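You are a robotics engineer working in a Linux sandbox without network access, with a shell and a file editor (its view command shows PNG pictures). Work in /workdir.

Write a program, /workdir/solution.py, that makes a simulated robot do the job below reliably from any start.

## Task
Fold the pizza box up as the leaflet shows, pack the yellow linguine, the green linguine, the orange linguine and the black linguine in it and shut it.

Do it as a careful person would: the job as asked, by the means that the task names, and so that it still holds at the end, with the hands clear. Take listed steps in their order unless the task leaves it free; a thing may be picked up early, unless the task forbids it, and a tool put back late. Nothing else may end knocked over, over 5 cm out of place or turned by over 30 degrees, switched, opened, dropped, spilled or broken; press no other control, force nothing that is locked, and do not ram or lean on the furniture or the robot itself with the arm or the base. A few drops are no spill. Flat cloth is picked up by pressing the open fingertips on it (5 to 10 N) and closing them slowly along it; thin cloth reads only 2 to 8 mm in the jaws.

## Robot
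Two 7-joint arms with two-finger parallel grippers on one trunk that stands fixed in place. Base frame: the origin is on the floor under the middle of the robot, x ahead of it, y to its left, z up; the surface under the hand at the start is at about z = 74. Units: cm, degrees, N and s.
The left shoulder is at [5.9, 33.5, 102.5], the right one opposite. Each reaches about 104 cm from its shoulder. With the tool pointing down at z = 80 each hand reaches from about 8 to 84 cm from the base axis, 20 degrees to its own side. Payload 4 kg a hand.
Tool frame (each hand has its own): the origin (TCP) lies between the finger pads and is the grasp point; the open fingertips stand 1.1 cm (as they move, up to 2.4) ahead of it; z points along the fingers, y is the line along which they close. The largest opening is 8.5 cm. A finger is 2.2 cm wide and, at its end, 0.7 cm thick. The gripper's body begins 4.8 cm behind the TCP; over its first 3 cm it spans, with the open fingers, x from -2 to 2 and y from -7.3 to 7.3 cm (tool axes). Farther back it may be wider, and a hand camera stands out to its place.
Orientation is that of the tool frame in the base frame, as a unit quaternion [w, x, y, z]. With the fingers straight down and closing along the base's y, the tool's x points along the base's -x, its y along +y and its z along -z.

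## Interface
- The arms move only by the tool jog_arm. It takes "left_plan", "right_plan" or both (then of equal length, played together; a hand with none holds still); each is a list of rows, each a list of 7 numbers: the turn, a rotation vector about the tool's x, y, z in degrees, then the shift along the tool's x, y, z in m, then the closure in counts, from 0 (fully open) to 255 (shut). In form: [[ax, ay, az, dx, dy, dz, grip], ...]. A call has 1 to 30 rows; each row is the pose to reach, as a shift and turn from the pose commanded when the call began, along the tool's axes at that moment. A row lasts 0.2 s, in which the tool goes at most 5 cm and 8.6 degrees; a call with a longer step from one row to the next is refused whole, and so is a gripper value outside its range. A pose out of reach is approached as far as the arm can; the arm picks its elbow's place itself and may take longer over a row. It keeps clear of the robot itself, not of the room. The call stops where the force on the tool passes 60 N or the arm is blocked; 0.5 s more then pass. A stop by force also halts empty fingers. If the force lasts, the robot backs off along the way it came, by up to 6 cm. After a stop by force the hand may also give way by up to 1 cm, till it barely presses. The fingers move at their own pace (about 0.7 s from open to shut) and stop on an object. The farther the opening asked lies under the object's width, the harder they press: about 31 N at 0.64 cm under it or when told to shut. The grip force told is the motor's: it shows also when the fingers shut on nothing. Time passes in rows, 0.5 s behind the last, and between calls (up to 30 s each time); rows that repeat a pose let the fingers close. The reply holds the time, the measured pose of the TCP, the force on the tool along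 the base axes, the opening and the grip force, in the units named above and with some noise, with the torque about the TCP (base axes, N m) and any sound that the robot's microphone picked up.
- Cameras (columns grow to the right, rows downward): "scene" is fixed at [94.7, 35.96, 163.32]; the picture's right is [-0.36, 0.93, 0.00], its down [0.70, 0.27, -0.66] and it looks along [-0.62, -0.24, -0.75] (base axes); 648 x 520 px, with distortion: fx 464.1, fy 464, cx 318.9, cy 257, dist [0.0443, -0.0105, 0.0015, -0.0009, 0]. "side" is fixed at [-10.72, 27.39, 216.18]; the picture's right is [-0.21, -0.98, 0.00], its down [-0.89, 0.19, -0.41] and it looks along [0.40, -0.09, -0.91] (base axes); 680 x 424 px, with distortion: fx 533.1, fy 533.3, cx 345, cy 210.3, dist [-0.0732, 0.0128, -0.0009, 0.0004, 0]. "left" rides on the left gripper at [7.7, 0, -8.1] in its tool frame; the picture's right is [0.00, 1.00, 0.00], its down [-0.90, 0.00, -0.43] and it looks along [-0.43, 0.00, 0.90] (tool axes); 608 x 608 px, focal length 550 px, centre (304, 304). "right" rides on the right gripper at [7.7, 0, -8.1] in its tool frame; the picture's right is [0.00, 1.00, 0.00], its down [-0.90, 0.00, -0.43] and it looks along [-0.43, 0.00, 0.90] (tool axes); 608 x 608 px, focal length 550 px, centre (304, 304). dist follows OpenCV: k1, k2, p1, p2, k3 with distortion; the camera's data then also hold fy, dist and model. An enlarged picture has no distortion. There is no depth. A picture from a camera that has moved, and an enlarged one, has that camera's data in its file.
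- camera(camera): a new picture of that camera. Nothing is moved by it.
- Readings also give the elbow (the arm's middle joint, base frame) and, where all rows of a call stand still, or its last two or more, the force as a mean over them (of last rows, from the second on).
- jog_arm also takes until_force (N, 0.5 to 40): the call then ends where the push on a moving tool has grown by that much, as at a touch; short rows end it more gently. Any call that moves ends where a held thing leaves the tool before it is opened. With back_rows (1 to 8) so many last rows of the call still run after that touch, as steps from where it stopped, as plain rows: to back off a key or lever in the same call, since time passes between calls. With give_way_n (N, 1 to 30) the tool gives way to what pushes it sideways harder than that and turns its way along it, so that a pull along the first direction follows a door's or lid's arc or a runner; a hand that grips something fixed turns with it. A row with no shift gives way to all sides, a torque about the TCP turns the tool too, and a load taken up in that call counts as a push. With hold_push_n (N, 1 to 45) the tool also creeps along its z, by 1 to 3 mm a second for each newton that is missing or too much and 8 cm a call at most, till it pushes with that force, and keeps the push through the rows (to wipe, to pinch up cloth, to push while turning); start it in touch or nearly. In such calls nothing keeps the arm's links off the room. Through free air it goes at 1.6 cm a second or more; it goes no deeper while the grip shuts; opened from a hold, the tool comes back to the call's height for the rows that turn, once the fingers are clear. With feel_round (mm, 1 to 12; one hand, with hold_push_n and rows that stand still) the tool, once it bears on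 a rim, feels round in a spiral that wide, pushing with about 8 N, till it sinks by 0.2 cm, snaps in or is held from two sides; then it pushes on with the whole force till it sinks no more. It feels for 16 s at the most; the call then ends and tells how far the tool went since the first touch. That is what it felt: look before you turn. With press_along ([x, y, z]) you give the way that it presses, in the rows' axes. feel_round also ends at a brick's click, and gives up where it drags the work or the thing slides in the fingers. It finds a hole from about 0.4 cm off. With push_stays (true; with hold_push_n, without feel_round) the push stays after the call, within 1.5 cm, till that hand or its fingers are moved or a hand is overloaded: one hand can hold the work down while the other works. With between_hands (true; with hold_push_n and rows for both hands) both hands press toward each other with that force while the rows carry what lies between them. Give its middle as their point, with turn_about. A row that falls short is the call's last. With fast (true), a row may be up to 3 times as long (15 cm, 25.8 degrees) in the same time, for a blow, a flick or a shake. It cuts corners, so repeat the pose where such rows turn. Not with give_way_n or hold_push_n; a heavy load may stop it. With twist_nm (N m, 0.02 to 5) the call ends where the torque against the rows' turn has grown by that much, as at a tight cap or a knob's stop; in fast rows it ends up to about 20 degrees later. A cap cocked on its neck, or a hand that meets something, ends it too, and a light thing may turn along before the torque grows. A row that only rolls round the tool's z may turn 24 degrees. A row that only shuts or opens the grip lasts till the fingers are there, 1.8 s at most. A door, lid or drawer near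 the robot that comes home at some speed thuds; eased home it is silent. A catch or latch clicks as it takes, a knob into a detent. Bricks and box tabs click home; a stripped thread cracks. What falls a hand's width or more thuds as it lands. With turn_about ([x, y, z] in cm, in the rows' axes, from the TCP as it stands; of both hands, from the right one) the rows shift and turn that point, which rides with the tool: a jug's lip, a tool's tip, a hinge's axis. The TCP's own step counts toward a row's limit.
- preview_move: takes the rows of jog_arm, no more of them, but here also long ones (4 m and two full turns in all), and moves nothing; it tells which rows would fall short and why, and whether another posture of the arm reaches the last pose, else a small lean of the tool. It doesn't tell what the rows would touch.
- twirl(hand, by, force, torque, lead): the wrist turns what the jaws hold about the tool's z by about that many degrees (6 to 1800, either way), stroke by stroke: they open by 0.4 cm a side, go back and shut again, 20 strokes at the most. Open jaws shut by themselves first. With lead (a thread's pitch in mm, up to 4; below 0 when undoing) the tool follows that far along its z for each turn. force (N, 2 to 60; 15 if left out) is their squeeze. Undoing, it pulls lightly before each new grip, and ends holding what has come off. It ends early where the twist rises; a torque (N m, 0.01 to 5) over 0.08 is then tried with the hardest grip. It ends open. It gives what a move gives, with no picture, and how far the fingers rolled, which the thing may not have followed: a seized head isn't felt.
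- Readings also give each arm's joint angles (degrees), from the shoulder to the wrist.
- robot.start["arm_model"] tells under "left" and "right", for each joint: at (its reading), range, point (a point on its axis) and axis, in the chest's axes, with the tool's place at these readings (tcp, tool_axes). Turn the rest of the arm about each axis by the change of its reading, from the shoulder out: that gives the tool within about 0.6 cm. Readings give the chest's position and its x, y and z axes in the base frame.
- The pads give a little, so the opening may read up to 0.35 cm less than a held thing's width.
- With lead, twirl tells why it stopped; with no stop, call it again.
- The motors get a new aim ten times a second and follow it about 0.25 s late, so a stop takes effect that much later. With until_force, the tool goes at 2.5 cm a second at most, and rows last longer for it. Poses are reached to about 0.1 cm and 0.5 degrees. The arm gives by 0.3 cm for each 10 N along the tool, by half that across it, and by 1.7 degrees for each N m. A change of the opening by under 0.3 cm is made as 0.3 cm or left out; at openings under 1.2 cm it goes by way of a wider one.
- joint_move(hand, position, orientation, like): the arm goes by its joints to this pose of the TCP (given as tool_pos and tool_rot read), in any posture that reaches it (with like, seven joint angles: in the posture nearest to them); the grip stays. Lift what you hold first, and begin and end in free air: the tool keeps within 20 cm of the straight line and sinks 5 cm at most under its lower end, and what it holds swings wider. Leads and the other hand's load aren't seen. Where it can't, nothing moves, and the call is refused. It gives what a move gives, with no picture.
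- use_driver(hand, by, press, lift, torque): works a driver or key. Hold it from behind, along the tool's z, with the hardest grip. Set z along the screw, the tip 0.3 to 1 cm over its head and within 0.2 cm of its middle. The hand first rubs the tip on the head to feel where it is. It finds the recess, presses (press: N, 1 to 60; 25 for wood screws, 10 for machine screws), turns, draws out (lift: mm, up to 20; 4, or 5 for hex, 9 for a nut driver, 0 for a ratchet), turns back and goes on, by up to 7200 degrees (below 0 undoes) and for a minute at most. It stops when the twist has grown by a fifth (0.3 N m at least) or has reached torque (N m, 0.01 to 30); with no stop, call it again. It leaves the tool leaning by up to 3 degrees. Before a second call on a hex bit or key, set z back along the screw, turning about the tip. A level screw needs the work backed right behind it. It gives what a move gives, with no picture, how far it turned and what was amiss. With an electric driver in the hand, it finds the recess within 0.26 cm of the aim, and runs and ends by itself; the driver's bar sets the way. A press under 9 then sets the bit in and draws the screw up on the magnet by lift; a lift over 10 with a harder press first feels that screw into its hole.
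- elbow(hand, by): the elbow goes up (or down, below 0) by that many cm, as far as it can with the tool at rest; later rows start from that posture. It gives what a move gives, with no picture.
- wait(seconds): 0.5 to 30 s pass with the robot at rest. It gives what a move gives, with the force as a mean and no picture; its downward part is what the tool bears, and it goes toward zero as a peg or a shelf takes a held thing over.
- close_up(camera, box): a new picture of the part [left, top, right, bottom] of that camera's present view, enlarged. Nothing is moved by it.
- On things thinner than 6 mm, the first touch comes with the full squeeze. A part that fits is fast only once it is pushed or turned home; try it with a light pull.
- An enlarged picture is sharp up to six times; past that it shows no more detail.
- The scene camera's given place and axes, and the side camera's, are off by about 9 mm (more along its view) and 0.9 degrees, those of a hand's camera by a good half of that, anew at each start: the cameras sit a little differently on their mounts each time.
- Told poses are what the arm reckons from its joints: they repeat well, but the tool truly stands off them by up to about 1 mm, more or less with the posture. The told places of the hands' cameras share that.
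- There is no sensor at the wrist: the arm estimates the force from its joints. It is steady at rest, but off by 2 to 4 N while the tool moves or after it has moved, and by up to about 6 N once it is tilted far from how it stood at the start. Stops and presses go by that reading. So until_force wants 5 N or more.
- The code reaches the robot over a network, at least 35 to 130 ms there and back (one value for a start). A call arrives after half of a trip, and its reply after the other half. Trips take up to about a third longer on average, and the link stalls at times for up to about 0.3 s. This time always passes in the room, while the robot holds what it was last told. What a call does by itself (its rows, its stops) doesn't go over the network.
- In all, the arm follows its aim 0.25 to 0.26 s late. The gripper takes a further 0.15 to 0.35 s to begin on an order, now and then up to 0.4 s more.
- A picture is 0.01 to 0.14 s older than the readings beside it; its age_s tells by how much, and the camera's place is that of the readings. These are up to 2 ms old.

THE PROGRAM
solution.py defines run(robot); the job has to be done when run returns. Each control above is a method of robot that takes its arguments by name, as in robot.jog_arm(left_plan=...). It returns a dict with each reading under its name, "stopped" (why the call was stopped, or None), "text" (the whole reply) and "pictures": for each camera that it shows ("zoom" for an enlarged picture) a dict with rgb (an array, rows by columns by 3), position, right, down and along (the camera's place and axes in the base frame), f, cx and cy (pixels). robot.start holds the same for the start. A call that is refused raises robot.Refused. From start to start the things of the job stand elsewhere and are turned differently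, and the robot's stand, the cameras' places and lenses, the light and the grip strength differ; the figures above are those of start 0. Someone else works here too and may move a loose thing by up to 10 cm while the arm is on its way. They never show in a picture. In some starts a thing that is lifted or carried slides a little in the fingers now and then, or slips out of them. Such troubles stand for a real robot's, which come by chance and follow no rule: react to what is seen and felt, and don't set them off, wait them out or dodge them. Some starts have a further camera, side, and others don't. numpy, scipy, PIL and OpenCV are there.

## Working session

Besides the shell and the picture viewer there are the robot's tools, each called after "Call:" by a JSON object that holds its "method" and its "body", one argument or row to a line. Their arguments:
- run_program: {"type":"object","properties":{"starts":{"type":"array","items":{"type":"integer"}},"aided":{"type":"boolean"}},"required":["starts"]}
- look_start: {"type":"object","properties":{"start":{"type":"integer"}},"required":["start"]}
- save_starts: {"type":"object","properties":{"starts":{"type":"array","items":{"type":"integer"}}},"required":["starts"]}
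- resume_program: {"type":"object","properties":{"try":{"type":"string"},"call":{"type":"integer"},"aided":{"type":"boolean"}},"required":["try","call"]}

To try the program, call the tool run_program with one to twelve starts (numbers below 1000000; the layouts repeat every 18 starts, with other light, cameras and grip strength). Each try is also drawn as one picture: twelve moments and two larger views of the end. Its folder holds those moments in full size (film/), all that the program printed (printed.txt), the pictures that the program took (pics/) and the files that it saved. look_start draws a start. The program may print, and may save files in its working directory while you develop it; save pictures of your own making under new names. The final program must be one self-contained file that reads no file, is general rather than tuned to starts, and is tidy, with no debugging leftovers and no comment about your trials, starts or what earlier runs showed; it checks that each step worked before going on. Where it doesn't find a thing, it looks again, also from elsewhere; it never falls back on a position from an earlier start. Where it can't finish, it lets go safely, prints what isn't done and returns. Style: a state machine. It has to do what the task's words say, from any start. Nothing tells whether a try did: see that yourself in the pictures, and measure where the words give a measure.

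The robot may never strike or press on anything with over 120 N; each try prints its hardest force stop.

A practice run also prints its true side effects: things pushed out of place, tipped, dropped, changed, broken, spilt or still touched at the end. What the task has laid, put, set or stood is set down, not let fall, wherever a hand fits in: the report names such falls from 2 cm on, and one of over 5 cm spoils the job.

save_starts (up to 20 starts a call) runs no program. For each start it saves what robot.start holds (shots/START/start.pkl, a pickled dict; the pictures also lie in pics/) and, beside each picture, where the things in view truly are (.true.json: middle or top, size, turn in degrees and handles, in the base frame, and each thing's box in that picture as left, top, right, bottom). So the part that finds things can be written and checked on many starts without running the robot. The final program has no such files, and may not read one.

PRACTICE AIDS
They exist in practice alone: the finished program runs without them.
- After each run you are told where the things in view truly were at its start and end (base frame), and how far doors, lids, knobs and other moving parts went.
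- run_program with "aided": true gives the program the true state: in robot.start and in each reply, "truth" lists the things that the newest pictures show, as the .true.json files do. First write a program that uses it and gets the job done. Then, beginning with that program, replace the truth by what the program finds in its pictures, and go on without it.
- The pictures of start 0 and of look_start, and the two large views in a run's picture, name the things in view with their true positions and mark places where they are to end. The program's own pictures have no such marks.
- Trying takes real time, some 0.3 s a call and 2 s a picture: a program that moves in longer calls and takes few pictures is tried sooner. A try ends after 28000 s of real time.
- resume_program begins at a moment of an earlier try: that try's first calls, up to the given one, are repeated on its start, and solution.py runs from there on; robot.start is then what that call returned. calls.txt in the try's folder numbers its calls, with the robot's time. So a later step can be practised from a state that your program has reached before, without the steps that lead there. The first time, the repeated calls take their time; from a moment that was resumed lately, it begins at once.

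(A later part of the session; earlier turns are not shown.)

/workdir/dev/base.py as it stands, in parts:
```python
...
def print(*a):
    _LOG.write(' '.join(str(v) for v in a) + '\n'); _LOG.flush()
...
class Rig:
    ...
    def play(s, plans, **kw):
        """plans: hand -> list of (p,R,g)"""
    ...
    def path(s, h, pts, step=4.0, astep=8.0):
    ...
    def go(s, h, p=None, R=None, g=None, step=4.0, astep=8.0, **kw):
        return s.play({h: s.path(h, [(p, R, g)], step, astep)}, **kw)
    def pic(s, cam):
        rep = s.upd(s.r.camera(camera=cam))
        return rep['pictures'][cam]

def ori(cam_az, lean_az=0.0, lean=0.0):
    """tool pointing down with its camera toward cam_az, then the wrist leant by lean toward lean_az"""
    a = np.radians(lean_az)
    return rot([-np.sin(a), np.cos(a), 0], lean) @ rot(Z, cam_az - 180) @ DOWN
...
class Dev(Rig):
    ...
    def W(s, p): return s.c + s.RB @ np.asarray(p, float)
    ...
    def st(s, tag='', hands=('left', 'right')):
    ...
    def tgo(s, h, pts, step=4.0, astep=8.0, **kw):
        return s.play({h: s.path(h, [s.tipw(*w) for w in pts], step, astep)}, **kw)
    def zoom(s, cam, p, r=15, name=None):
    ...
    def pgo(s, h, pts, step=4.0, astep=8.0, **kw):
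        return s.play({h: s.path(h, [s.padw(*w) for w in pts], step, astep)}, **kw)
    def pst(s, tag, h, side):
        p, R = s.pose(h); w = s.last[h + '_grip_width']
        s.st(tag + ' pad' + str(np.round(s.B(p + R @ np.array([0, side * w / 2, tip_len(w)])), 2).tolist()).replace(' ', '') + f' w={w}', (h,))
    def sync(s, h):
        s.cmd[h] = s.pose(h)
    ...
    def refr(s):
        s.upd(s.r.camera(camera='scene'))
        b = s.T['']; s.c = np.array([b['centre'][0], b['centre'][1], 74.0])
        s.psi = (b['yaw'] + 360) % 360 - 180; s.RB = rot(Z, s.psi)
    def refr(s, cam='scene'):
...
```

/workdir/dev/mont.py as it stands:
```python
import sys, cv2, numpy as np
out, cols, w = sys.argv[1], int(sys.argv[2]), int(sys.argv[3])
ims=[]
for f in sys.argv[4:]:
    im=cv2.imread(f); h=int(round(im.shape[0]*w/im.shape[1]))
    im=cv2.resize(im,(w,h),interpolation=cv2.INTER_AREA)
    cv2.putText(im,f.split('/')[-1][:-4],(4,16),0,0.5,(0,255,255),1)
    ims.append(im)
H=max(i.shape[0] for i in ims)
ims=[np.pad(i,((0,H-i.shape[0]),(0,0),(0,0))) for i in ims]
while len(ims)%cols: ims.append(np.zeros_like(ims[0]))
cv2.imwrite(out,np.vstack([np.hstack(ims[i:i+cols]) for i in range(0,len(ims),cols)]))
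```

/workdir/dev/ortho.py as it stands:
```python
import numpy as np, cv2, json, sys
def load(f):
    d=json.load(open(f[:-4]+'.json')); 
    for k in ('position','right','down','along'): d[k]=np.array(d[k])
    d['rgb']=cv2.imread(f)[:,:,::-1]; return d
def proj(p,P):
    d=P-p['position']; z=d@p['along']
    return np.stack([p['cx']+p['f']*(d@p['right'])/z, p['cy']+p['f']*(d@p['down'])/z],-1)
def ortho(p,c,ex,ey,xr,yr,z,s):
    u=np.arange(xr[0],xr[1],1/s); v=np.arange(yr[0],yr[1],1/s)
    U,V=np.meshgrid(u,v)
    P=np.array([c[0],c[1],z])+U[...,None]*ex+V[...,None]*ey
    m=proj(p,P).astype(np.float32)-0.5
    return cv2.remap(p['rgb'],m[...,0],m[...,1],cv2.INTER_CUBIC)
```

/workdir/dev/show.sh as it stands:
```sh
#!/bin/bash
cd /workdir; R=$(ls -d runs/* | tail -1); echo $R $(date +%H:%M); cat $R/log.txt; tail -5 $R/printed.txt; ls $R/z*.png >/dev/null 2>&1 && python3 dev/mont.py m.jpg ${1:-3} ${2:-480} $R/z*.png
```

Call:
{"method": "resume_program", "body": {
  "try": "027_start15",
  "call": 129,
  "aided": true
}}

```text
start 15: the program ran to its end; ended at 274 s after 23 calls; force stops 0; side effects: none; picture: runs/030_start15/film.png
truly, at the start (base frame, cm): pizza box middle [44.5, -15.8, 74.1], turned -179.0 degrees; linguine middle [49.5, 26.0, 76.5], turned -114.0 degrees; pizza box inside top [44.6, -15.9, 74.3], turned -179.0 degrees; linguine middle [46.0, 18.2, 76.5], turned -44.0 degrees; linguine middle [57.9, 22.2, 76.5], turned 26.0 degrees; linguine middle [54.3, 14.4, 76.5], turned 96.0 degrees; pizza box left side middle [54.9, -15.5, 74.1], turned to 0.0 degrees (shut 90.0, open 0.0); pizza box left back ear middle [55.1, -26.3, 74.1], turned to 0.0 degrees (shut 90.0, open 0.0); pasta nest board middle [51.9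, 20.2, 74.5], turned 66.0 degrees; pizza box back wall middle [44.8, -26.6, 74.1], turned to -0.0 degrees (shut 90.0, open 0.0); pizza box left front ear middle [54.6, -4.5, 74.1], turned to -0.0 degrees (shut 90.0, open 0.0); pizza box front wall middle [44.3, -4.9, 74.1], turned to -0.0 degrees (shut 90.0, open 0.0); pizza box leaflet middle [75.2, -27.2, 87.3], turned -73.0 degrees; pizza box wall top middle [44.2, -2.5, 74.1], turned to -0.0 degrees (shut 90.0, open 0.0); pizza box right side middle [34.2, -16.0, 74.1], turned to 0.0 degrees (shut 90.0, open 0.0); pizza box inner wall middle [44.2, 0.0, 74.1], turned to 0.0 degrees (shut 90.0, open 0.0)
truly, at the end (base frame, cm): pizza box middle [44.9, -15.7, 74.2], turned -178.0 degrees; linguine middle [49.5, 26.0, 76.5], turned -114.0 degrees; pizza box inside top [44.9, -15.9, 74.3], turned -178.0 degrees; linguine middle [46.0, 18.2, 76.5], turned -44.0 degrees; linguine middle [57.9, 22.2, 76.5], turned 26.0 degrees; linguine middle [54.3, 14.4, 76.5], turned 96.0 degrees; pizza box inner wall middle [44.5, -6.5, 78.7], turned to 84.5 degrees (shut 90.0, open 0.0); pizza box wall top middle [44.5, -4.4, 78.0], turned to 30.1 degrees (shut 90.0, open 0.0); pizza box front wall middle [44.5, -5.8, 75.9], turned to 53.3 degrees (shut 90.0, open 0.0); pizza box left front ear middle [50.3, -6.8, 76.6], turned to 82.4 degrees (shut 90.0, open 0.0); pizza box right front ear middle [38.8, -7.3, 76.6], turned to 82.7 degrees (shut 90.0, open 0.0); pizza box right side middle [36.5, -16.1, 76.3], turned to 83.3 degrees (shut 90.0, open 0.0); pizza box left side middle [53.3, -15.4, 76.3], turned to 83.4 degrees (shut 90.0, open 0.0); pizza box right back ear middle [39.3, -24.4, 76.6], turned to 86.2 degrees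 (shut 90.0, open 0.0); pizza box left back ear middle [51.3, -24.1, 76.6], turned to 82.0 degrees (shut 90.0, open 0.0); pizza box back wall middle [45.4, -26.5, 74.1], turned to -0.0 degrees (shut 90.0, open 0.0)
truly, parts that move: pizza box left side turns from 90 (shut) to 0 (open) degrees: 0 at the start, 0 to 87.7 on the way, 83.4 at the end; pizza box left back ear turns from 90 (shut) to 0 (open) degrees: 0 at the start, 0 to 82.1 on the way, 82 at the end; pizza box back wall turns from 90 (shut) to 0 (open) degrees: -0 at the start, -1.2 to 0.1 on the way, -0 at the end; pizza box left front ear turns from 90 (shut) to 0 (open) degrees: -0 at the start, -0 to 90 on the way, 82.4 at the end; pizza box front wall turns from 90 (shut) to 0 (open) degrees: -0 at the start, -0 to 90.8 on the way, 53.3 at the end; pizza box wall top turns from 90 (shut) to 0 (open) degrees: -0 at the start, -0 to 59.4 on the way, 30.1 at the end; pizza box right side turns from 90 (shut) to 0 (open) degrees: 0 at the start, 0 to 87.7 on the way, 83.3 at the end; pizza box inner wall turns from 90 (shut) to 0 (open) degrees: 0 at the start, 0 to 123.8 on the way, 84.5 at the end
```

```bash
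cd /workdir && dev/show.sh 2 600 | sed 's/LBE=82 //;s/RBE=86 //' | cut -c1-300
```

```text
runs/030_start15 17:35
s t=253 FW=91 IW=124 LS=87 RS=87 WT=55 box=[0.0,-0.0,0.2],2,0 |l [0.2,8.34,2.65] F[1,4,11] |r [-0.2,-3.92,10.18] F[0,1,0]
over t=256 FW=91 IW=122 LS=87 RS=87 WT=57 box=[0.0,-0.0,0.2],2,0 |l [0.21,8.32,2.62] F[0,4,11] |r [-5.99,8.24,6.32] F[0,2,1]
z4.8 t=259 FW=91 IW=122 LFE=90 LS=88 RFE=90 RS=88 WT=58 box=[0.0,0.1,0.2],2,0 |l [0.19,8.32,2.61] F[1,3,12] |r [-6.0,8.4,5.41] F[-1,2,3]
z4.4 t=261 FW=91 IW=121 LFE=90 LS=88 RFE=90 RS=88 WT=58 box=[0.0,0.1,0.2],2,0 |l [0.2,8.31,2.6] F[1,3,10] |r [-5.98,8.4,5.37] F[-1,1,10]
z4.0 t=262 BW=-1 FW=91 IW=121 LFE=90 LS=88 RFE=90 RS=88 WT=58 box=[-0.0,-0.0,0.2],2,0 |l [0.18,8.34,2.6] F[2,2,10] |r [-5.98,8.42,5.34] F[-3,0,20]
z3.6 t=264 BW=-1 FW=91 IW=121 LFE=90 LS=88 RFE=90 RS=88 WT=59 box=[-0.0,-0.0,0.2],2,1 |l [0.19,8.33,2.6] F[2,3,10] |r [-5.96,8.44,5.32] F[-5,-1,27]
z3.2 t=266 BW=-1 FW=91 IW=120 LFE=90 LS=88 RFE=90 RS=88 WT=59 box=[-0.0,-0.0,0.3],2,1 |l [0.2,8.35,2.59] F[2,3,9] |r [-5.95,8.47,5.29] F[-6,-2,37]
z2.8 t=268 BW=-1 FW=91 IW=120 LFE=90 LS=88 RFE=90 RS=88 WT=59 box=[-0.0,-0.0,0.3],2,1 |l [0.2,8.39,2.59] F[3,3,10] |r [-5.95,8.56,5.26] F[-8,-3,46]
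open t=273 FW=85 IW=100 LFE=89 LS=87 RFE=89 RS=87 WT=35 box=[0.0,-0.0,0.1],2,0 |l [0.17,8.21,2.85] F[2,0,3] |r [-5.89,3.87,11.51] F[1,1,1]
up t=274 FW=53 IW=84 LFE=82 LS=83 RFE=83 RS=83 WT=30 box=[-0.0,0.0,0.2],2,0 |l [-0.02,8.22,10.12] F[1,1,2] |r [-5.74,3.62,11.51] F[1,1,1]
```

View /workdir/m.jpg

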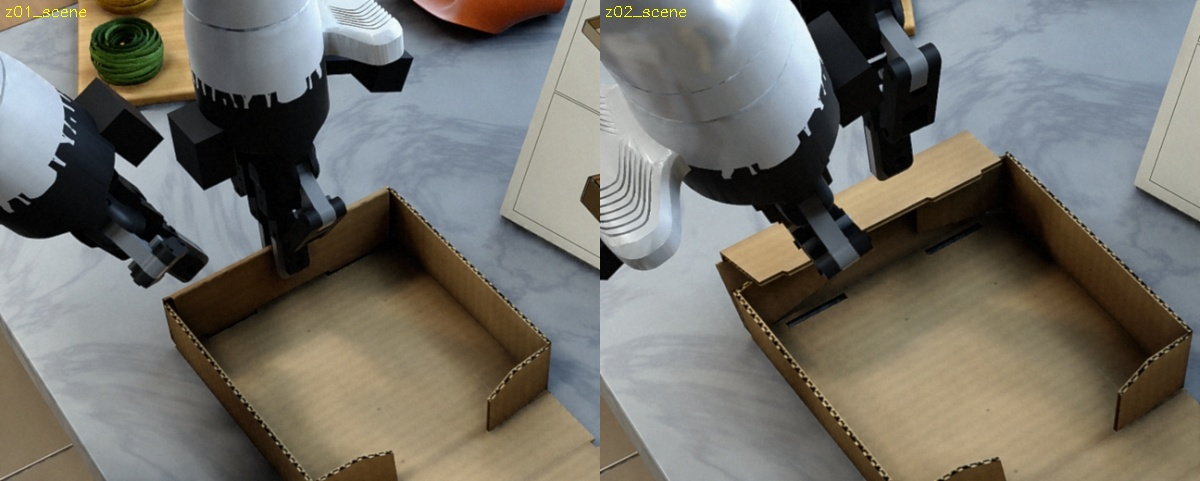

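```bash
cd /workdir && cat > dev/e2.py <<'EOF'
def run(robot):
    g = Dev(robot); g.refr(); g.st('s'); h = 'left'
    def O(y, z, lean, w): return ((0, y, z), ori(360, 90, lean), -1, int(255 * (1 - w / 8.5)))
    def step(*w, **kw):
        r = g.pgo(h, list(w), step=0.5, astep=4, **kw); g.refr(); g.pst(str(np.round(w[-1][0][1:], 1)), h, -1)
    p, Rl = g.cmd['left']; G = int(255 * (1 - 1.3 / 8.5))
    g.play({'left': [(p, Rl, G)] * 5}); g.refr(); g.pst('loose', h, -1); g.sync(h)
    step(O(8.85, 1.5, 0, 1.3), O(8.85, 1.5, 0, 1.3))
    R = ori(180, 180, 30)
    g.tgo('right', [((-6, 4, 11), ori(180, 230, 25), 255), ((-6, 8.2, 9), R, 255), ((-6, 8.2, 5.8), R, 255)], step=3); g.st('over')
    for z in (4.8, 4.4, 4.0, 3.6, 3.2, 2.8):
        r = g.tgo('right', [((-6, 8.2, z), R, 255)] * 4, step=0.2); g.refr(); g.st(f'z{z}')
        if 'click' in r['text']: break
    else:
        p, Rl = g.cmd['left']
        g.play({'left': [(p, Rl, 255)] * 8}); g.refr(); g.pst('shut', h, -1)
    g.tgo('right', [((-6, 8.3, 6), R, 255), ((-6, 4, 11), ori(180, 230, 25), 255)], step=2)
    p, Rl = g.cmd['left']
    g.play({'left': [(p, Rl, 120)] * 5}); g.refr(); g.st('open')
    g.go('left', p + Z * 8); g.refr(); g.st('up')
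    g.zoom('scene', g.W((0, 8, 4)), 13)
EOF
cat dev/base.py dev/e2.py > solution.py
```

```text
(no output)
```

Call:
{"method": "resume_program", "body": {
  "try": "027_start15",
  "call": 129,
  "aided": true
}}

```text
start 15: the program ran to its end; ended at 282 s after 27 calls; force stops 0; side effects: none; picture: runs/031_start15/film.png
truly, at the start (base frame, cm): pizza box middle [44.5, -15.8, 74.1], turned -179.0 degrees; linguine middle [49.5, 26.0, 76.5], turned -114.0 degrees; pizza box inside top [44.6, -15.9, 74.3], turned -179.0 degrees; linguine middle [46.0, 18.2, 76.5], turned -44.0 degrees; linguine middle [57.9, 22.2, 76.5], turned 26.0 degrees; linguine middle [54.3, 14.4, 76.5], turned 96.0 degrees; pizza box left side middle [54.9, -15.5, 74.1], turned to 0.0 degrees (shut 90.0, open 0.0); pizza box left back ear middle [55.1, -26.3, 74.1], turned to 0.0 degrees (shut 90.0, open 0.0); pasta nest board middle [51.9, 20.2, 74.5], turned 66.0 degrees; pizza box back wall middle [44.8, -26.6, 74.1], turned to -0.0 degrees (shut 90.0, open 0.0); pizza box left front ear middle [54.6, -4.5, 74.1], turned to -0.0 degrees (shut 90.0, open 0.0); pizza box front wall middle [44.3, -4.9, 74.1], turned to -0.0 degrees (shut 90.0, open 0.0); pizza box leaflet middle [75.2, -27.2, 87.3], turned -73.0 degrees; pizza box wall top middle [44.2, -2.5, 74.1], turned to -0.0 degrees (shut 90.0, open 0.0); pizza box right side middle [34.2, -16.0, 74.1], turned to 0.0 degrees (shut 90.0, open 0.0); pizza box inner wall middle [44.2, 0.0, 74.1], turned to 0.0 degrees (shut 90.0, open 0.0)
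truly, at the end (base frame, cm): pizza box middle [45.1, -15.8, 74.1], turned -178.0 degrees; linguine middle [49.5, 26.0, 76.5], turned -114.0 degrees; pizza box inside top [45.1, -16.0, 74.3], turned -178.0 degrees; linguine middle [46.0, 18.2, 76.5], turned -44.0 degrees; linguine middle [57.9, 22.2, 76.5], turned 26.0 degrees; linguine middle [54.3, 14.4, 76.5], turned 96.0 degrees; pizza box inner wall middle [44.7, -6.8, 78.7], turned to 79.7 degrees (shut 90.0, open 0.0); pizza box wall top middle [44.6, -4.7, 78.0], turned to 36.6 degrees (shut 90.0, open 0.0); pizza box front wall middle [44.6, -5.9, 75.9], turned to 55.2 degrees (shut 90.0, open 0.0); pizza box right front ear middle [39.1, -7.4, 76.5], turned to 83.9 degrees (shut 90.0, open 0.0); pizza box left front ear middle [50.3, -7.0, 76.5], turned to 83.9 degrees (shut 90.0, open 0.0); pizza box right side middle [36.7, -16.1, 76.3], turned to 84.9 degrees (shut 90.0, open 0.0); pizza box left side middle [53.4, -15.5, 76.3], turned to 84.9 degrees (shut 90.0, open 0.0); pizza box right back ear middle [39.5, -24.5, 76.5], turned to 86.0 degrees (shut 90.0, open 0.0); pizza box left back ear middle [51.3, -24.2, 76.5], turned to 81.8 degrees (shut 90.0, open 0.0); pizza box back wall middle [45.5, -26.6, 74.2], turned to 0.1 degrees (shut 90.0, open 0.0)
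truly, parts that move: pizza box left side turns from 90 (shut) to 0 (open) degrees: 0 at the start, 0 to 88.6 on the way, 84.9 at the end; pizza box left back ear turns from 90 (shut) to 0 (open) degrees: 0 at the start, 0 to 82.1 on the way, 81.8 at the end; pizza box back wall turns from 90 (shut) to 0 (open) degrees: -0 at the start, -1.5 to 0.1 on the way, 0.1 at the end; pizza box left front ear turns from 90 (shut) to 0 (open) degrees: -0 at the start, -0 to 83.9 on the way, 83.9 at the end; pizza box front wall turns from 90 (shut) to 0 (open) degrees: -0 at the start, -0 to 90.8 on the way, 55.2 at the end; pizza box wall top turns from 90 (shut) to 0 (open) degrees: -0 at the start, -0 to 75.1 on the way, 36.6 at the end; pizza box right side turns from 90 (shut) to 0 (open) degrees: 0 at the start, 0 to 88.4 on the way, 84.9 at the end; pizza box inner wall turns from 90 (shut) to 0 (open) degrees: 0 at the start, 0 to 123.8 on the way, 79.7 at the end
```

```bash
cd /workdir && dev/show.sh 2 600 | sed 's/LBE=82 //;s/RBE=86 //' | cut -c1-300; tail -1 $(ls -d runs/* | tail -1)/calls.txt
```

```text
runs/031_start15 17:36
s t=253 FW=91 IW=124 LS=87 RS=87 WT=55 box=[0.0,-0.0,0.2],2,0 |l [0.2,8.34,2.65] F[1,4,11] |r [-0.2,-3.92,10.18] F[0,1,0]
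loose pad[0.21,8.81,2.72] w=1.36 t=255 FW=90 IW=121 LS=87 RS=87 WT=43 box=[0.0,0.0,0.2],2,0 |l [0.2,8.13,2.72] F[1,0,2]
[8.8 1.5] pad[0.05,8.79,1.15] w=1.41 t=256 FW=91 IW=122 LS=87 RS=87 WT=48 box=[-0.0,0.1,0.1],2,0 |l [0.05,8.09,1.15] F[2,2,9]
over t=260 FW=90 IW=122 LS=87 RS=87 WT=50 box=[-0.0,-0.0,0.1],2,0 |l [-0.06,8.08,0.91] F[1,1,6] |r [-6.01,8.19,6.33] F[1,1,1]
z4.8 t=262 FW=90 IW=122 LS=87 RS=87 WT=50 box=[0.0,-0.0,0.1],2,0 |l [0.03,8.08,0.91] F[1,1,6] |r [-5.84,8.22,5.47] F[-1,1,3]
z4.4 t=264 FW=90 IW=121 LS=87 RS=87 WT=51 box=[0.0,-0.0,0.2],2,0 |l [0.02,8.1,0.87] F[1,1,5] |r [-5.85,8.22,5.42] F[-1,0,12]
z4.0 t=266 FW=90 IW=120 LS=87 RS=87 WT=52 box=[0.0,-0.0,0.2],2,0 |l [-0.01,8.14,0.81] F[1,1,4] |r [-5.86,8.24,5.4] F[-2,-1,19]
STOP stopped in row 4 (left hand): the held thing left the tool; the comman
z3.6 t=268 FW=90 IW=120 LS=88 RS=88 WT=53 box=[-0.0,-0.0,0.2],2,0 |l [-0.11,8.12,0.74] F[0,0,2] |r [-5.89,8.21,5.45] F[-2,-1,4]
z3.2 t=271 BW=-1 FW=89 IW=104 LS=88 L=-1 RS=88 WT=71 box=[0.0,0.1,0.3],2,1 |l [-0.09,8.2,0.77] F[1,3,2] |r [-5.86,8.28,5.25] F[-4,-4,40]
z2.8 t=273 BW=-2 FW=89 IW=105 LS=88 L=-1 RS=88 WT=70 box=[0.0,0.1,0.3],2,1 |l [-0.12,8.21,0.78] F[2,3,0] |r [-5.88,8.31,5.22] F[-6,-4,50]
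shut pad[-0.09,8.81,0.75] w=0.96 t=275 BW=-1 FW=90 IW=105 LS=89 RS=88 WT=75 box=[-0.0,-0.0,0.3],1,1 |l [-0.09,8.33,0.75] F[2,4,1]
open t=280 FW=84 IW=91 LS=87 RFE=89 RS=87 WT=43 box=[0.0,-0.0,0.1],2,0 |l [-0.18,7.6,0.95] F[1,0,1] |r [-5.85,3.6,11.43] F[1,1,1]
up t=281 FW=55 IW=80 LFE=84 LS=85 RFE=84 RS=85 WT=37 box=[0.0,0.0,0.1],2,0 |l [-0.18,8.41,9.08] F[-1,0,-1] |r [-5.93,4.32,11.43] F[1,1,1]
156 281.7 s close_up
```

```bash
cd /workdir && cat > dev/e2.py <<'EOF'
def run(robot):
    g = Dev(robot); g.refr(); g.st('s'); h = 'left'
    def O(y, z, lean, w): return ((0, y, z), ori(360, 90, lean), -1, int(255 * (1 - w / 8.5)))
    def step(*w, **kw):
        r = g.pgo(h, list(w), step=0.5, astep=4, **kw); g.refr(); g.pst(str(np.round(w[-1][0][1:], 1)), h, -1)
    def jaw(w, n=6):
        p, Rl = g.cmd['left']
        g.play({'left': [(p, Rl, int(255 * (1 - w / 8.5)))] * n}); g.refr(); g.st(f'jaw{w} w={g.last["left_grip_width"]} f={g.last["left_finger_force"]}')
    jaw(1.3); g.sync(h)
    step(O(8.85, 2.0, 0, 1.3), O(8.85, 2.0, 0, 1.3))
    jaw(1.0)
    R = ori(180, 180, 30)
    g.tgo('right', [((-5, 4, 11), ori(180, 230, 25), 255), ((-5, 7.7, 9), R, 255), ((-5, 7.7, 5.8), R, 255)], step=3); g.st('over')
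    g.zoom('scene', g.W((4, 8, 2)), 4.5)
    for z in (4.4, 4.0, 3.6, 3.2):
        r = g.tgo('right', [((-5, 7.7, z), R, 255)] * 4, step=0.2); g.refr(); g.st(f'z{z}')
    g.zoom('scene', g.W((4, 8, 2)), 4.5)
    jaw(1.3); jaw(0); g.zoom('scene', g.W((4, 8, 2)), 4.5); jaw(1.3); jaw(1.0); jaw(0)
    g.zoom('scene', g.W((4, 8, 2)), 4.5)
    g.tgo('right', [((-6, 8.3, 6), R, 255), ((-6, 4, 11), ori(180, 230, 25), 255)], step=2)
    jaw(4)
    g.go('left', g.cmd[h][0] + Z * 8); g.refr(); g.st('up')
EOF
cat dev/base.py dev/e2.py > solution.py
```

```text
(no output)
```

Call:
{"method": "resume_program", "body": {
  "try": "027_start15",
  "call": 129,
  "aided": true
}}

```text
start 15: the program ran to its end; ended at 288 s after 39 calls; force stops 0; side effects: none; picture: runs/032_start15/film.png
truly, at the start (base frame, cm): pizza box middle [44.5, -15.8, 74.1], turned -179.0 degrees; linguine middle [49.5, 26.0, 76.5], turned -114.0 degrees; pizza box inside top [44.6, -15.9, 74.3], turned -179.0 degrees; linguine middle [46.0, 18.2, 76.5], turned -44.0 degrees; linguine middle [57.9, 22.2, 76.5], turned 26.0 degrees; linguine middle [54.3, 14.4, 76.5], turned 96.0 degrees; pizza box left side middle [54.9, -15.5, 74.1], turned to 0.0 degrees (shut 90.0, open 0.0); pizza box left back ear middle [55.1, -26.3, 74.1], turned to 0.0 degrees (shut 90.0, open 0.0); pasta nest board middle [51.9, 20.2, 74.5], turned 66.0 degrees; pizza box back wall middle [44.8, -26.6, 74.1], turned to -0.0 degrees (shut 90.0, open 0.0); pizza box left front ear middle [54.6, -4.5, 74.1], turned to -0.0 degrees (shut 90.0, open 0.0); pizza box front wall middle [44.3, -4.9, 74.1], turned to -0.0 degrees (shut 90.0, open 0.0); pizza box leaflet middle [75.2, -27.2, 87.3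], turned -73.0 degrees; pizza box wall top middle [44.2, -2.5, 74.1], turned to -0.0 degrees (shut 90.0, open 0.0); pizza box right side middle [34.2, -16.0, 74.1], turned to 0.0 degrees (shut 90.0, open 0.0); pizza box inner wall middle [44.2, 0.0, 74.1], turned to 0.0 degrees (shut 90.0, open 0.0)
truly, at the end (base frame, cm): pizza box middle [44.9, -15.8, 74.2], turned -178.0 degrees; linguine middle [49.5, 26.0, 76.5], turned -114.0 degrees; pizza box inside top [44.9, -16.0, 74.3], turned -178.0 degrees; linguine middle [46.0, 18.2, 76.5], turned -44.0 degrees; linguine middle [57.9, 22.2, 76.5], turned 26.0 degrees; linguine middle [54.3, 14.4, 76.5], turned 96.0 degrees; pizza box wall top middle [44.5, -7.5, 78.5], turned to 80.7 degrees (shut 90.0, open 0.0); pizza box inner wall middle [44.5, -7.9, 76.4], turned to 98.2 degrees (shut 90.0, open 0.0); pizza box front wall middle [44.5, -7.2, 76.3], turned to 89.4 degrees (shut 90.0, open 0.0); pizza box left front ear middle [50.0, -7.3, 76.4], turned to 89.5 degrees (shut 90.0, open 0.0); pizza box right front ear middle [39.1, -7.7, 76.4], turned to 89.5 degrees (shut 90.0, open 0.0); pizza box right side middle [36.7, -16.2, 76.3], turned to 88.8 degrees (shut 90.0, open 0.0); pizza box left side middle [53.0, -15.5, 76.3], turned to 88.8 degrees (shut 90.0, open 0.0); pizza box right back ear middle [39.4, -24.5, 76.3], turned to 86.1 degrees (shut 90.0, open 0.0); pizza box left back ear middle [51.0, -24.3, 76.3], turned to 81.9 degrees (shut 90.0, open 0.0); pizza box back wall middle [45.3, -26.6, 74.2], turned to -0.0 degrees (shut 90.0, open 0.0)
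truly, parts that move: pizza box left side turns from 90 (shut) to 0 (open) degrees: 0 at the start, 0 to 88.8 on the way, 88.8 at the end; pizza box left back ear turns from 90 (shut) to 0 (open) degrees: 0 at the start, 0 to 82.1 on the way, 81.9 at the end; pizza box back wall turns from 90 (shut) to 0 (open) degrees: -0 at the start, -1.1 to 0.1 on the way, -0 at the end; pizza box left front ear turns from 90 (shut) to 0 (open) degrees: -0 at the start, -0 to 90 on the way, 89.5 at the end; pizza box front wall turns from 90 (shut) to 0 (open) degrees: -0 at the start, -0 to 90.8 on the way, 89.4 at the end; pizza box wall top turns from 90 (shut) to 0 (open) degrees: -0 at the start, -0 to 82.7 on the way, 80.7 at the end; pizza box right side turns from 90 (shut) to 0 (open) degrees: 0 at the start, 0 to 88.8 on the way, 88.8 at the end; pizza box inner wall turns from 90 (shut) to 0 (open) degrees: 0 at the start, 0 to 123.8 on the way, 98.2 at the end
```

```bash
cd /workdir && dev/show.sh 2 600 | sed 's/LBE=82 //;s/RBE=86 //' | cut -c1-300; tail -1 $(ls -d runs/* | tail -1)/calls.txt
```

```text
runs/032_start15 17:37
s t=253 FW=91 IW=124 LS=87 RS=87 WT=55 box=[0.0,-0.0,0.2],2,0 |l [0.2,8.34,2.65] F[1,4,11] |r [-0.2,-3.92,10.18] F[0,1,0]
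jaw1.3 w=1.36 f=1.6 t=255 FW=90 IW=121 LS=87 RS=87 WT=43 box=[0.0,0.0,0.2],2,0 |l [0.2,8.13,2.72] F[1,0,2] |r [-0.19,-4.08,10.11] F[-1,1,0]
[8.8 2. ] pad[0.09,8.79,1.69] w=1.41 t=256 FW=91 IW=123 LS=87 RS=87 WT=46 box=[-0.0,0.0,0.1],2,0 |l [0.09,8.08,1.69] F[2,0,9]
jaw1.0 w=0.91 f=22.0 t=259 FW=91 IW=122 LS=88 RS=87 WT=58 box=[-0.0,-0.0,0.2],2,0 |l [0.02,8.32,1.41] F[2,1,7] |r [-0.12,-4.23,10.12] F[-1,1,0]
over t=262 FW=91 IW=120 LS=88 RS=88 WT=59 box=[-0.2,-0.3,0.2],2,0 |l [-0.12,8.04,1.37] F[0,-1,5] |r [-4.96,7.76,6.37] F[1,1,-1]
z4.4 t=265 FW=91 IW=120 LFE=90 LS=88 RS=88 WT=60 box=[-0.0,-0.0,0.2],2,0 |l [0.03,8.33,1.36] F[1,-1,5] |r [-4.79,7.99,5.38] F[-2,-1,10]
z4.0 t=267 FW=91 IW=120 LFE=90 LS=88 RS=88 WT=60 box=[-0.0,-0.0,0.2],2,0 |l [0.04,8.34,1.36] F[1,-2,5] |r [-4.79,7.97,5.37] F[-1,2,18]
z3.6 t=268 BW=-1 FW=91 IW=119 LFE=90 LS=88 RS=88 WT=60 box=[-0.0,-0.0,0.2],2,0 |l [0.04,8.35,1.36] F[2,-2,4] |r [-4.78,7.98,5.36] F[-2,1,28]
z3.2 t=270 BW=-1 FW=90 IW=119 LFE=90 LS=88 RS=88 WT=61 box=[-0.0,0.1,0.2],2,1 |l [0.04,8.34,1.35] F[2,-1,4] |r [-4.8,7.97,5.33] F[-4,0,35]
  TXT heard: click, click
jaw1.3 w=1.31 f=0.0 t=273 BW=-1 FW=90 IW=98 LFE=90 LS=89 RS=89 WT=82 box=[-0.0,0.0,0.3],2,1 |l [-0.03,8.39,1.23] F[0,-1,2] |r [-4.73,7.78,4.97] F[-3,-2,28]
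jaw0 w=0.91 f=43.9 t=275 BW=-1 FW=90 IW=98 LFE=90 LS=89 RS=89 WT=82 box=[0.0,-0.0,0.2],2,1 |l [-0.11,8.33,1.24] F[0,-1,2] |r [-4.78,7.74,4.97] F[-2,-2,28]
jaw1.3 w=1.31 f=0.1 t=278 BW=-1 FW=90 IW=98 LFE=90 LS=89 RS=89 WT=82 box=[0.0,-0.0,0.2],2,0 |l [-0.08,8.42,1.26] F[0,0,1] |r [-4.76,7.75,4.97] F[-2,-2,28]
jaw1.0 w=0.99 f=0.1 t=279 BW=-1 FW=90 IW=98 LFE=90 LS=89 RS=89 WT=83 box=[0.0,-0.0,0.2],2,0 |l [-0.08,8.38,1.21] F[0,-1,2] |r [-4.76,7.76,4.97] F[-2,-2,28]
jaw0 w=0.91 f=44.1 t=282 BW=-1 FW=90 IW=98 LFE=90 LS=89 RS=89 WT=83 box=[0.0,-0.0,0.2],2,0 |l [-0.08,8.35,1.21] F[2,-1,2] |r [-4.75,7.77,4.96] F[-2,-1,27]
jaw4 w=4.0 f=0.1 t=287 FW=89 IW=98 LFE=90 LS=89 RS=89 WT=81 box=[0.0,0.0,0.2],2,0 |l [-0.07,8.28,1.4] F[0,-1,2] |r [-5.92,3.98,11.55] F[-1,1,0]
up t=288 FW=89 IW=98 LFE=90 LS=89 RS=89 WT=81 box=[0.0,0.0,0.2],2,0 |l [-0.06,8.34,9.46] F[1,1,0] |r [-5.92,3.97,11.55] F[0,0,0]
168 288.1 s camera
```

View /workdir/m.jpg

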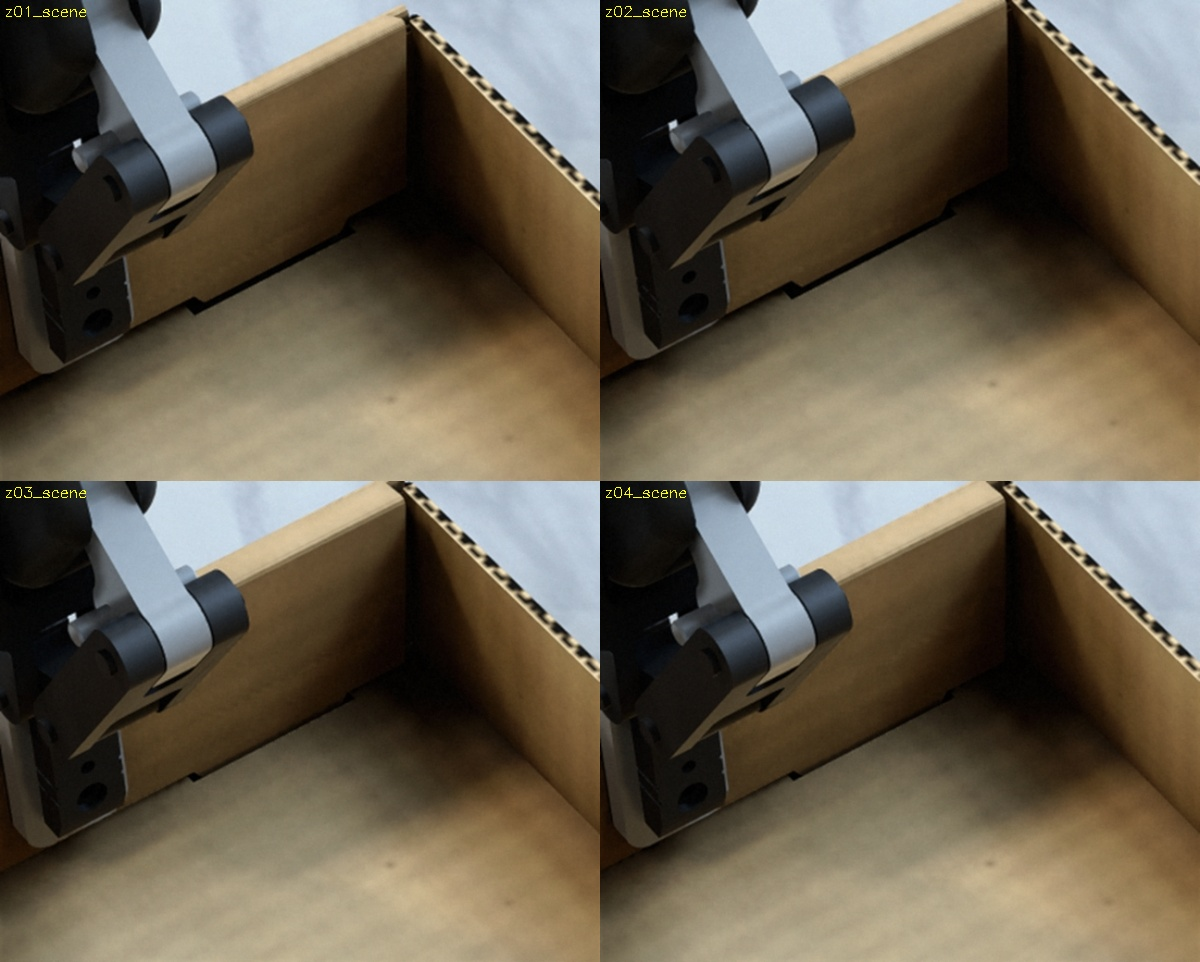

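```bash
cd /workdir
python3 - <<'EOF'
import json,glob,numpy as np,pickle
for i in range(18):
    T={}
    for f in glob.glob(f'shots/{i}/pics/*.true.json'):
        for t in json.load(open(f))['things']:
            T.setdefault(t['name'],t)
    b=T['pizza box']; psi=(b['yaw']+360)%360-180
    bd=T.get('pasta nest board'); lf=T.get('pizza box leaflet')
    s=pickle.load(open(f'shots/{i}/start.pkl','rb'))
    sc=s['pictures']['scene']
    print(i,b['centre'][:2],psi,'board',bd and (bd['centre'][:2],bd['yaw']),'leaf',lf and (lf['centre'][:2],lf['yaw']),'L',np.round(s['left_tool_pos']),'R',np.round(s['right_tool_pos']),'cam',np.round(sc['position']),'side' in s['pictures'], [k for k in T if 'pizza' not in k and 'linguine' not in k and 'board' not in k][:3])
EOF
cat > dev/ov.py <<'EOF'
import sys; sys.path.insert(0,'dev')
from ortho import *
import pickle
tiles=[]
for i in range(18):
    s=pickle.load(open(f'shots/{i}/start.pkl','rb'))
    p=s['pictures'].get('side') or s['pictures']['scene']
    p=s['pictures']['scene']
    for k in ('position','right','down','along'): p[k]=np.array(p[k])
    im=ortho(p,(0,0),np.array([0,-1,0.]),np.array([-1,0,0.]),(-45,70),(-95,-10),74,2.8)[:,:,::-1].copy()
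    for x in range(20,100,20):
        cv2.line(im,(0,int((95-x)*2.8)),(8,int((95-x)*2.8)),(0,255,255),1); cv2.putText(im,str(x),(10,int((95-x)*2.8)+4),0,.35,(0,255,255))
    for y in range(-60,50,20):
        cv2.putText(im,str(y),(int((45-y)*2.8)-8,im.shape[0]-3),0,.35,(0,255,255))
    cv2.putText(im,str(i),(im.shape[1]-30,20),0,.7,(0,0,255),2)
    tiles.append(im)
rows=[np.hstack(tiles[i:i+5]+[tiles[0]*0]*(5-len(tiles[i:i+5]))) for i in range(0,18,5)]
cv2.imwrite('m.jpg',np.vstack(rows))
EOF
python3 dev/ov.py
```

```text
0 [38.1, -6.5] 13.0 board None leaf None L [ 46.  56. 108.] R [ 38.   2. 105.] cam [ 95.  36. 163.] True ['press bridge', 'thumb nut', 'press piston']
1 [50.5, -24.3] 7.0 board ([47.2, 13.1], 118.0) leaf None L [52. 17. 98.] R [ 50. -21. 104.] cam [  5. -83. 146.] True ['press piston', 'thumb nut']
2 [47.7, -26.6] -28.0 board ([45.6, 7.8], 48.0) leaf None L [53. 10. 98.] R [ 49. -24. 106.] cam [ 25. -83. 152.] True ['thumb nut', 'press piston', 'press spindle']
3 [51.9, -17.5] -24.0 board ([58.0, 16.7], -100.0) leaf None L [ 48.  25. 108.] R [ 44. -13. 108.] cam [ -9.  34. 141.] True ['press piston']
4 [37.6, -21.1] -17.0 board ([46.7, 11.0], 47.0) leaf ([73.2, -34.9], -77.0) L [ 45.  11. 108.] R [ 48. -26. 103.] cam [-10.  26. 152.] True []
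5 [62.4, -21.8] -23.0 board ([56.2, 10.0], 13.0) leaf None L [ 50.  21. 103.] R [ 49. -23.  99.] cam [  4.  32. 143.] True []
6 [56.4, -7.6] -11.0 board ([50.4, 28.6], 130.0) leaf None L [ 48.  41. 101.] R [ 37.  -5. 105.] cam [  15. -100.  156.] True ['press piston', 'thumb nut', 'press bridge']
7 [44.9, -14.1] -13.0 board ([38.8, 20.8], -129.0) leaf ([73.3, -29.0], -102.0) L [ 48.  26. 103.] R [ 51. -18. 104.] cam [ 20.  44. 167.] True ['thumb nut', 'press piston']
8 [51.5, -4.1] 20.0 board ([48.1, 27.1], -168.0) leaf None L [ 54.  43. 102.] R [ 37.  -4. 106.] cam [ 39. -60. 157.] True ['press piston', 'thumb nut', 'press bridge']
9 [44.9, -19.9] -19.0 board ([44.0, 11.3], 142.0) leaf None L [ 43.  16. 108.] R [ 49. -24. 106.] cam [  33. -120.  156.] True []
10 [43.6, -15.9] 22.0 board ([44.8, 19.8], -152.0) leaf None L [49. 30. 99.] R [ 44. -12. 106.] cam [ 12. -83. 134.] True ['press piston', 'thumb nut', 'press spindle']
11 [46.4, -16.9] -2.0 board ([37.7, 14.5], 157.0) leaf None L [ 48.  26. 104.] R [ 48. -25. 108.] cam [ 29. -77. 147.] True ['thumb nut', 'press piston', 'press spindle']
12 [41.1, -21.6] -7.0 board ([54.4, 14.1], 76.0) leaf None L [ 51.  18. 104.] R [ 50. -21. 100.] cam [-28.  44. 177.] True ['thumb nut']
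13 [34.5, -23.0] 0.0 board ([33.0, 15.9], 103.0) leaf None L [ 42.  20. 108.] R [ 45. -10. 104.] cam [ 20. -75. 158.] True ['thumb nut', 'press piston']
14 [40.3, -22.3] 16.0 board ([39.8, 15.9], -74.0) leaf ([72.1, -27.4], -71.0) L [ 51.  19. 101.] R [ 51. -18.  98.] cam [ 35. -90. 144.] True ['thumb nut', 'press spindle']
15 [44.5, -15.8] 1.0 board ([51.9, 20.2], 66.0) leaf ([75.2, -27.2], -73.0) L [ 48.  26. 103.] R [ 52. -17. 102.] cam [ 17. -72. 148.] True []
16 [57.2, -24.3] -24.0 board ([52.4, 8.3], 94.0) leaf None L [ 52.  15. 101.] R [ 46. -29. 107.] cam [ 24. -89. 134.] True ['thumb nut', 'press piston', 'press spindle']
17 [39.8, -17.9] -10.0 board None leaf ([65.7, -29.7], -98.0) L [ 43.  16. 106.] R [ 50. -21.  97.] cam [  9. -87. 135.] True []
```

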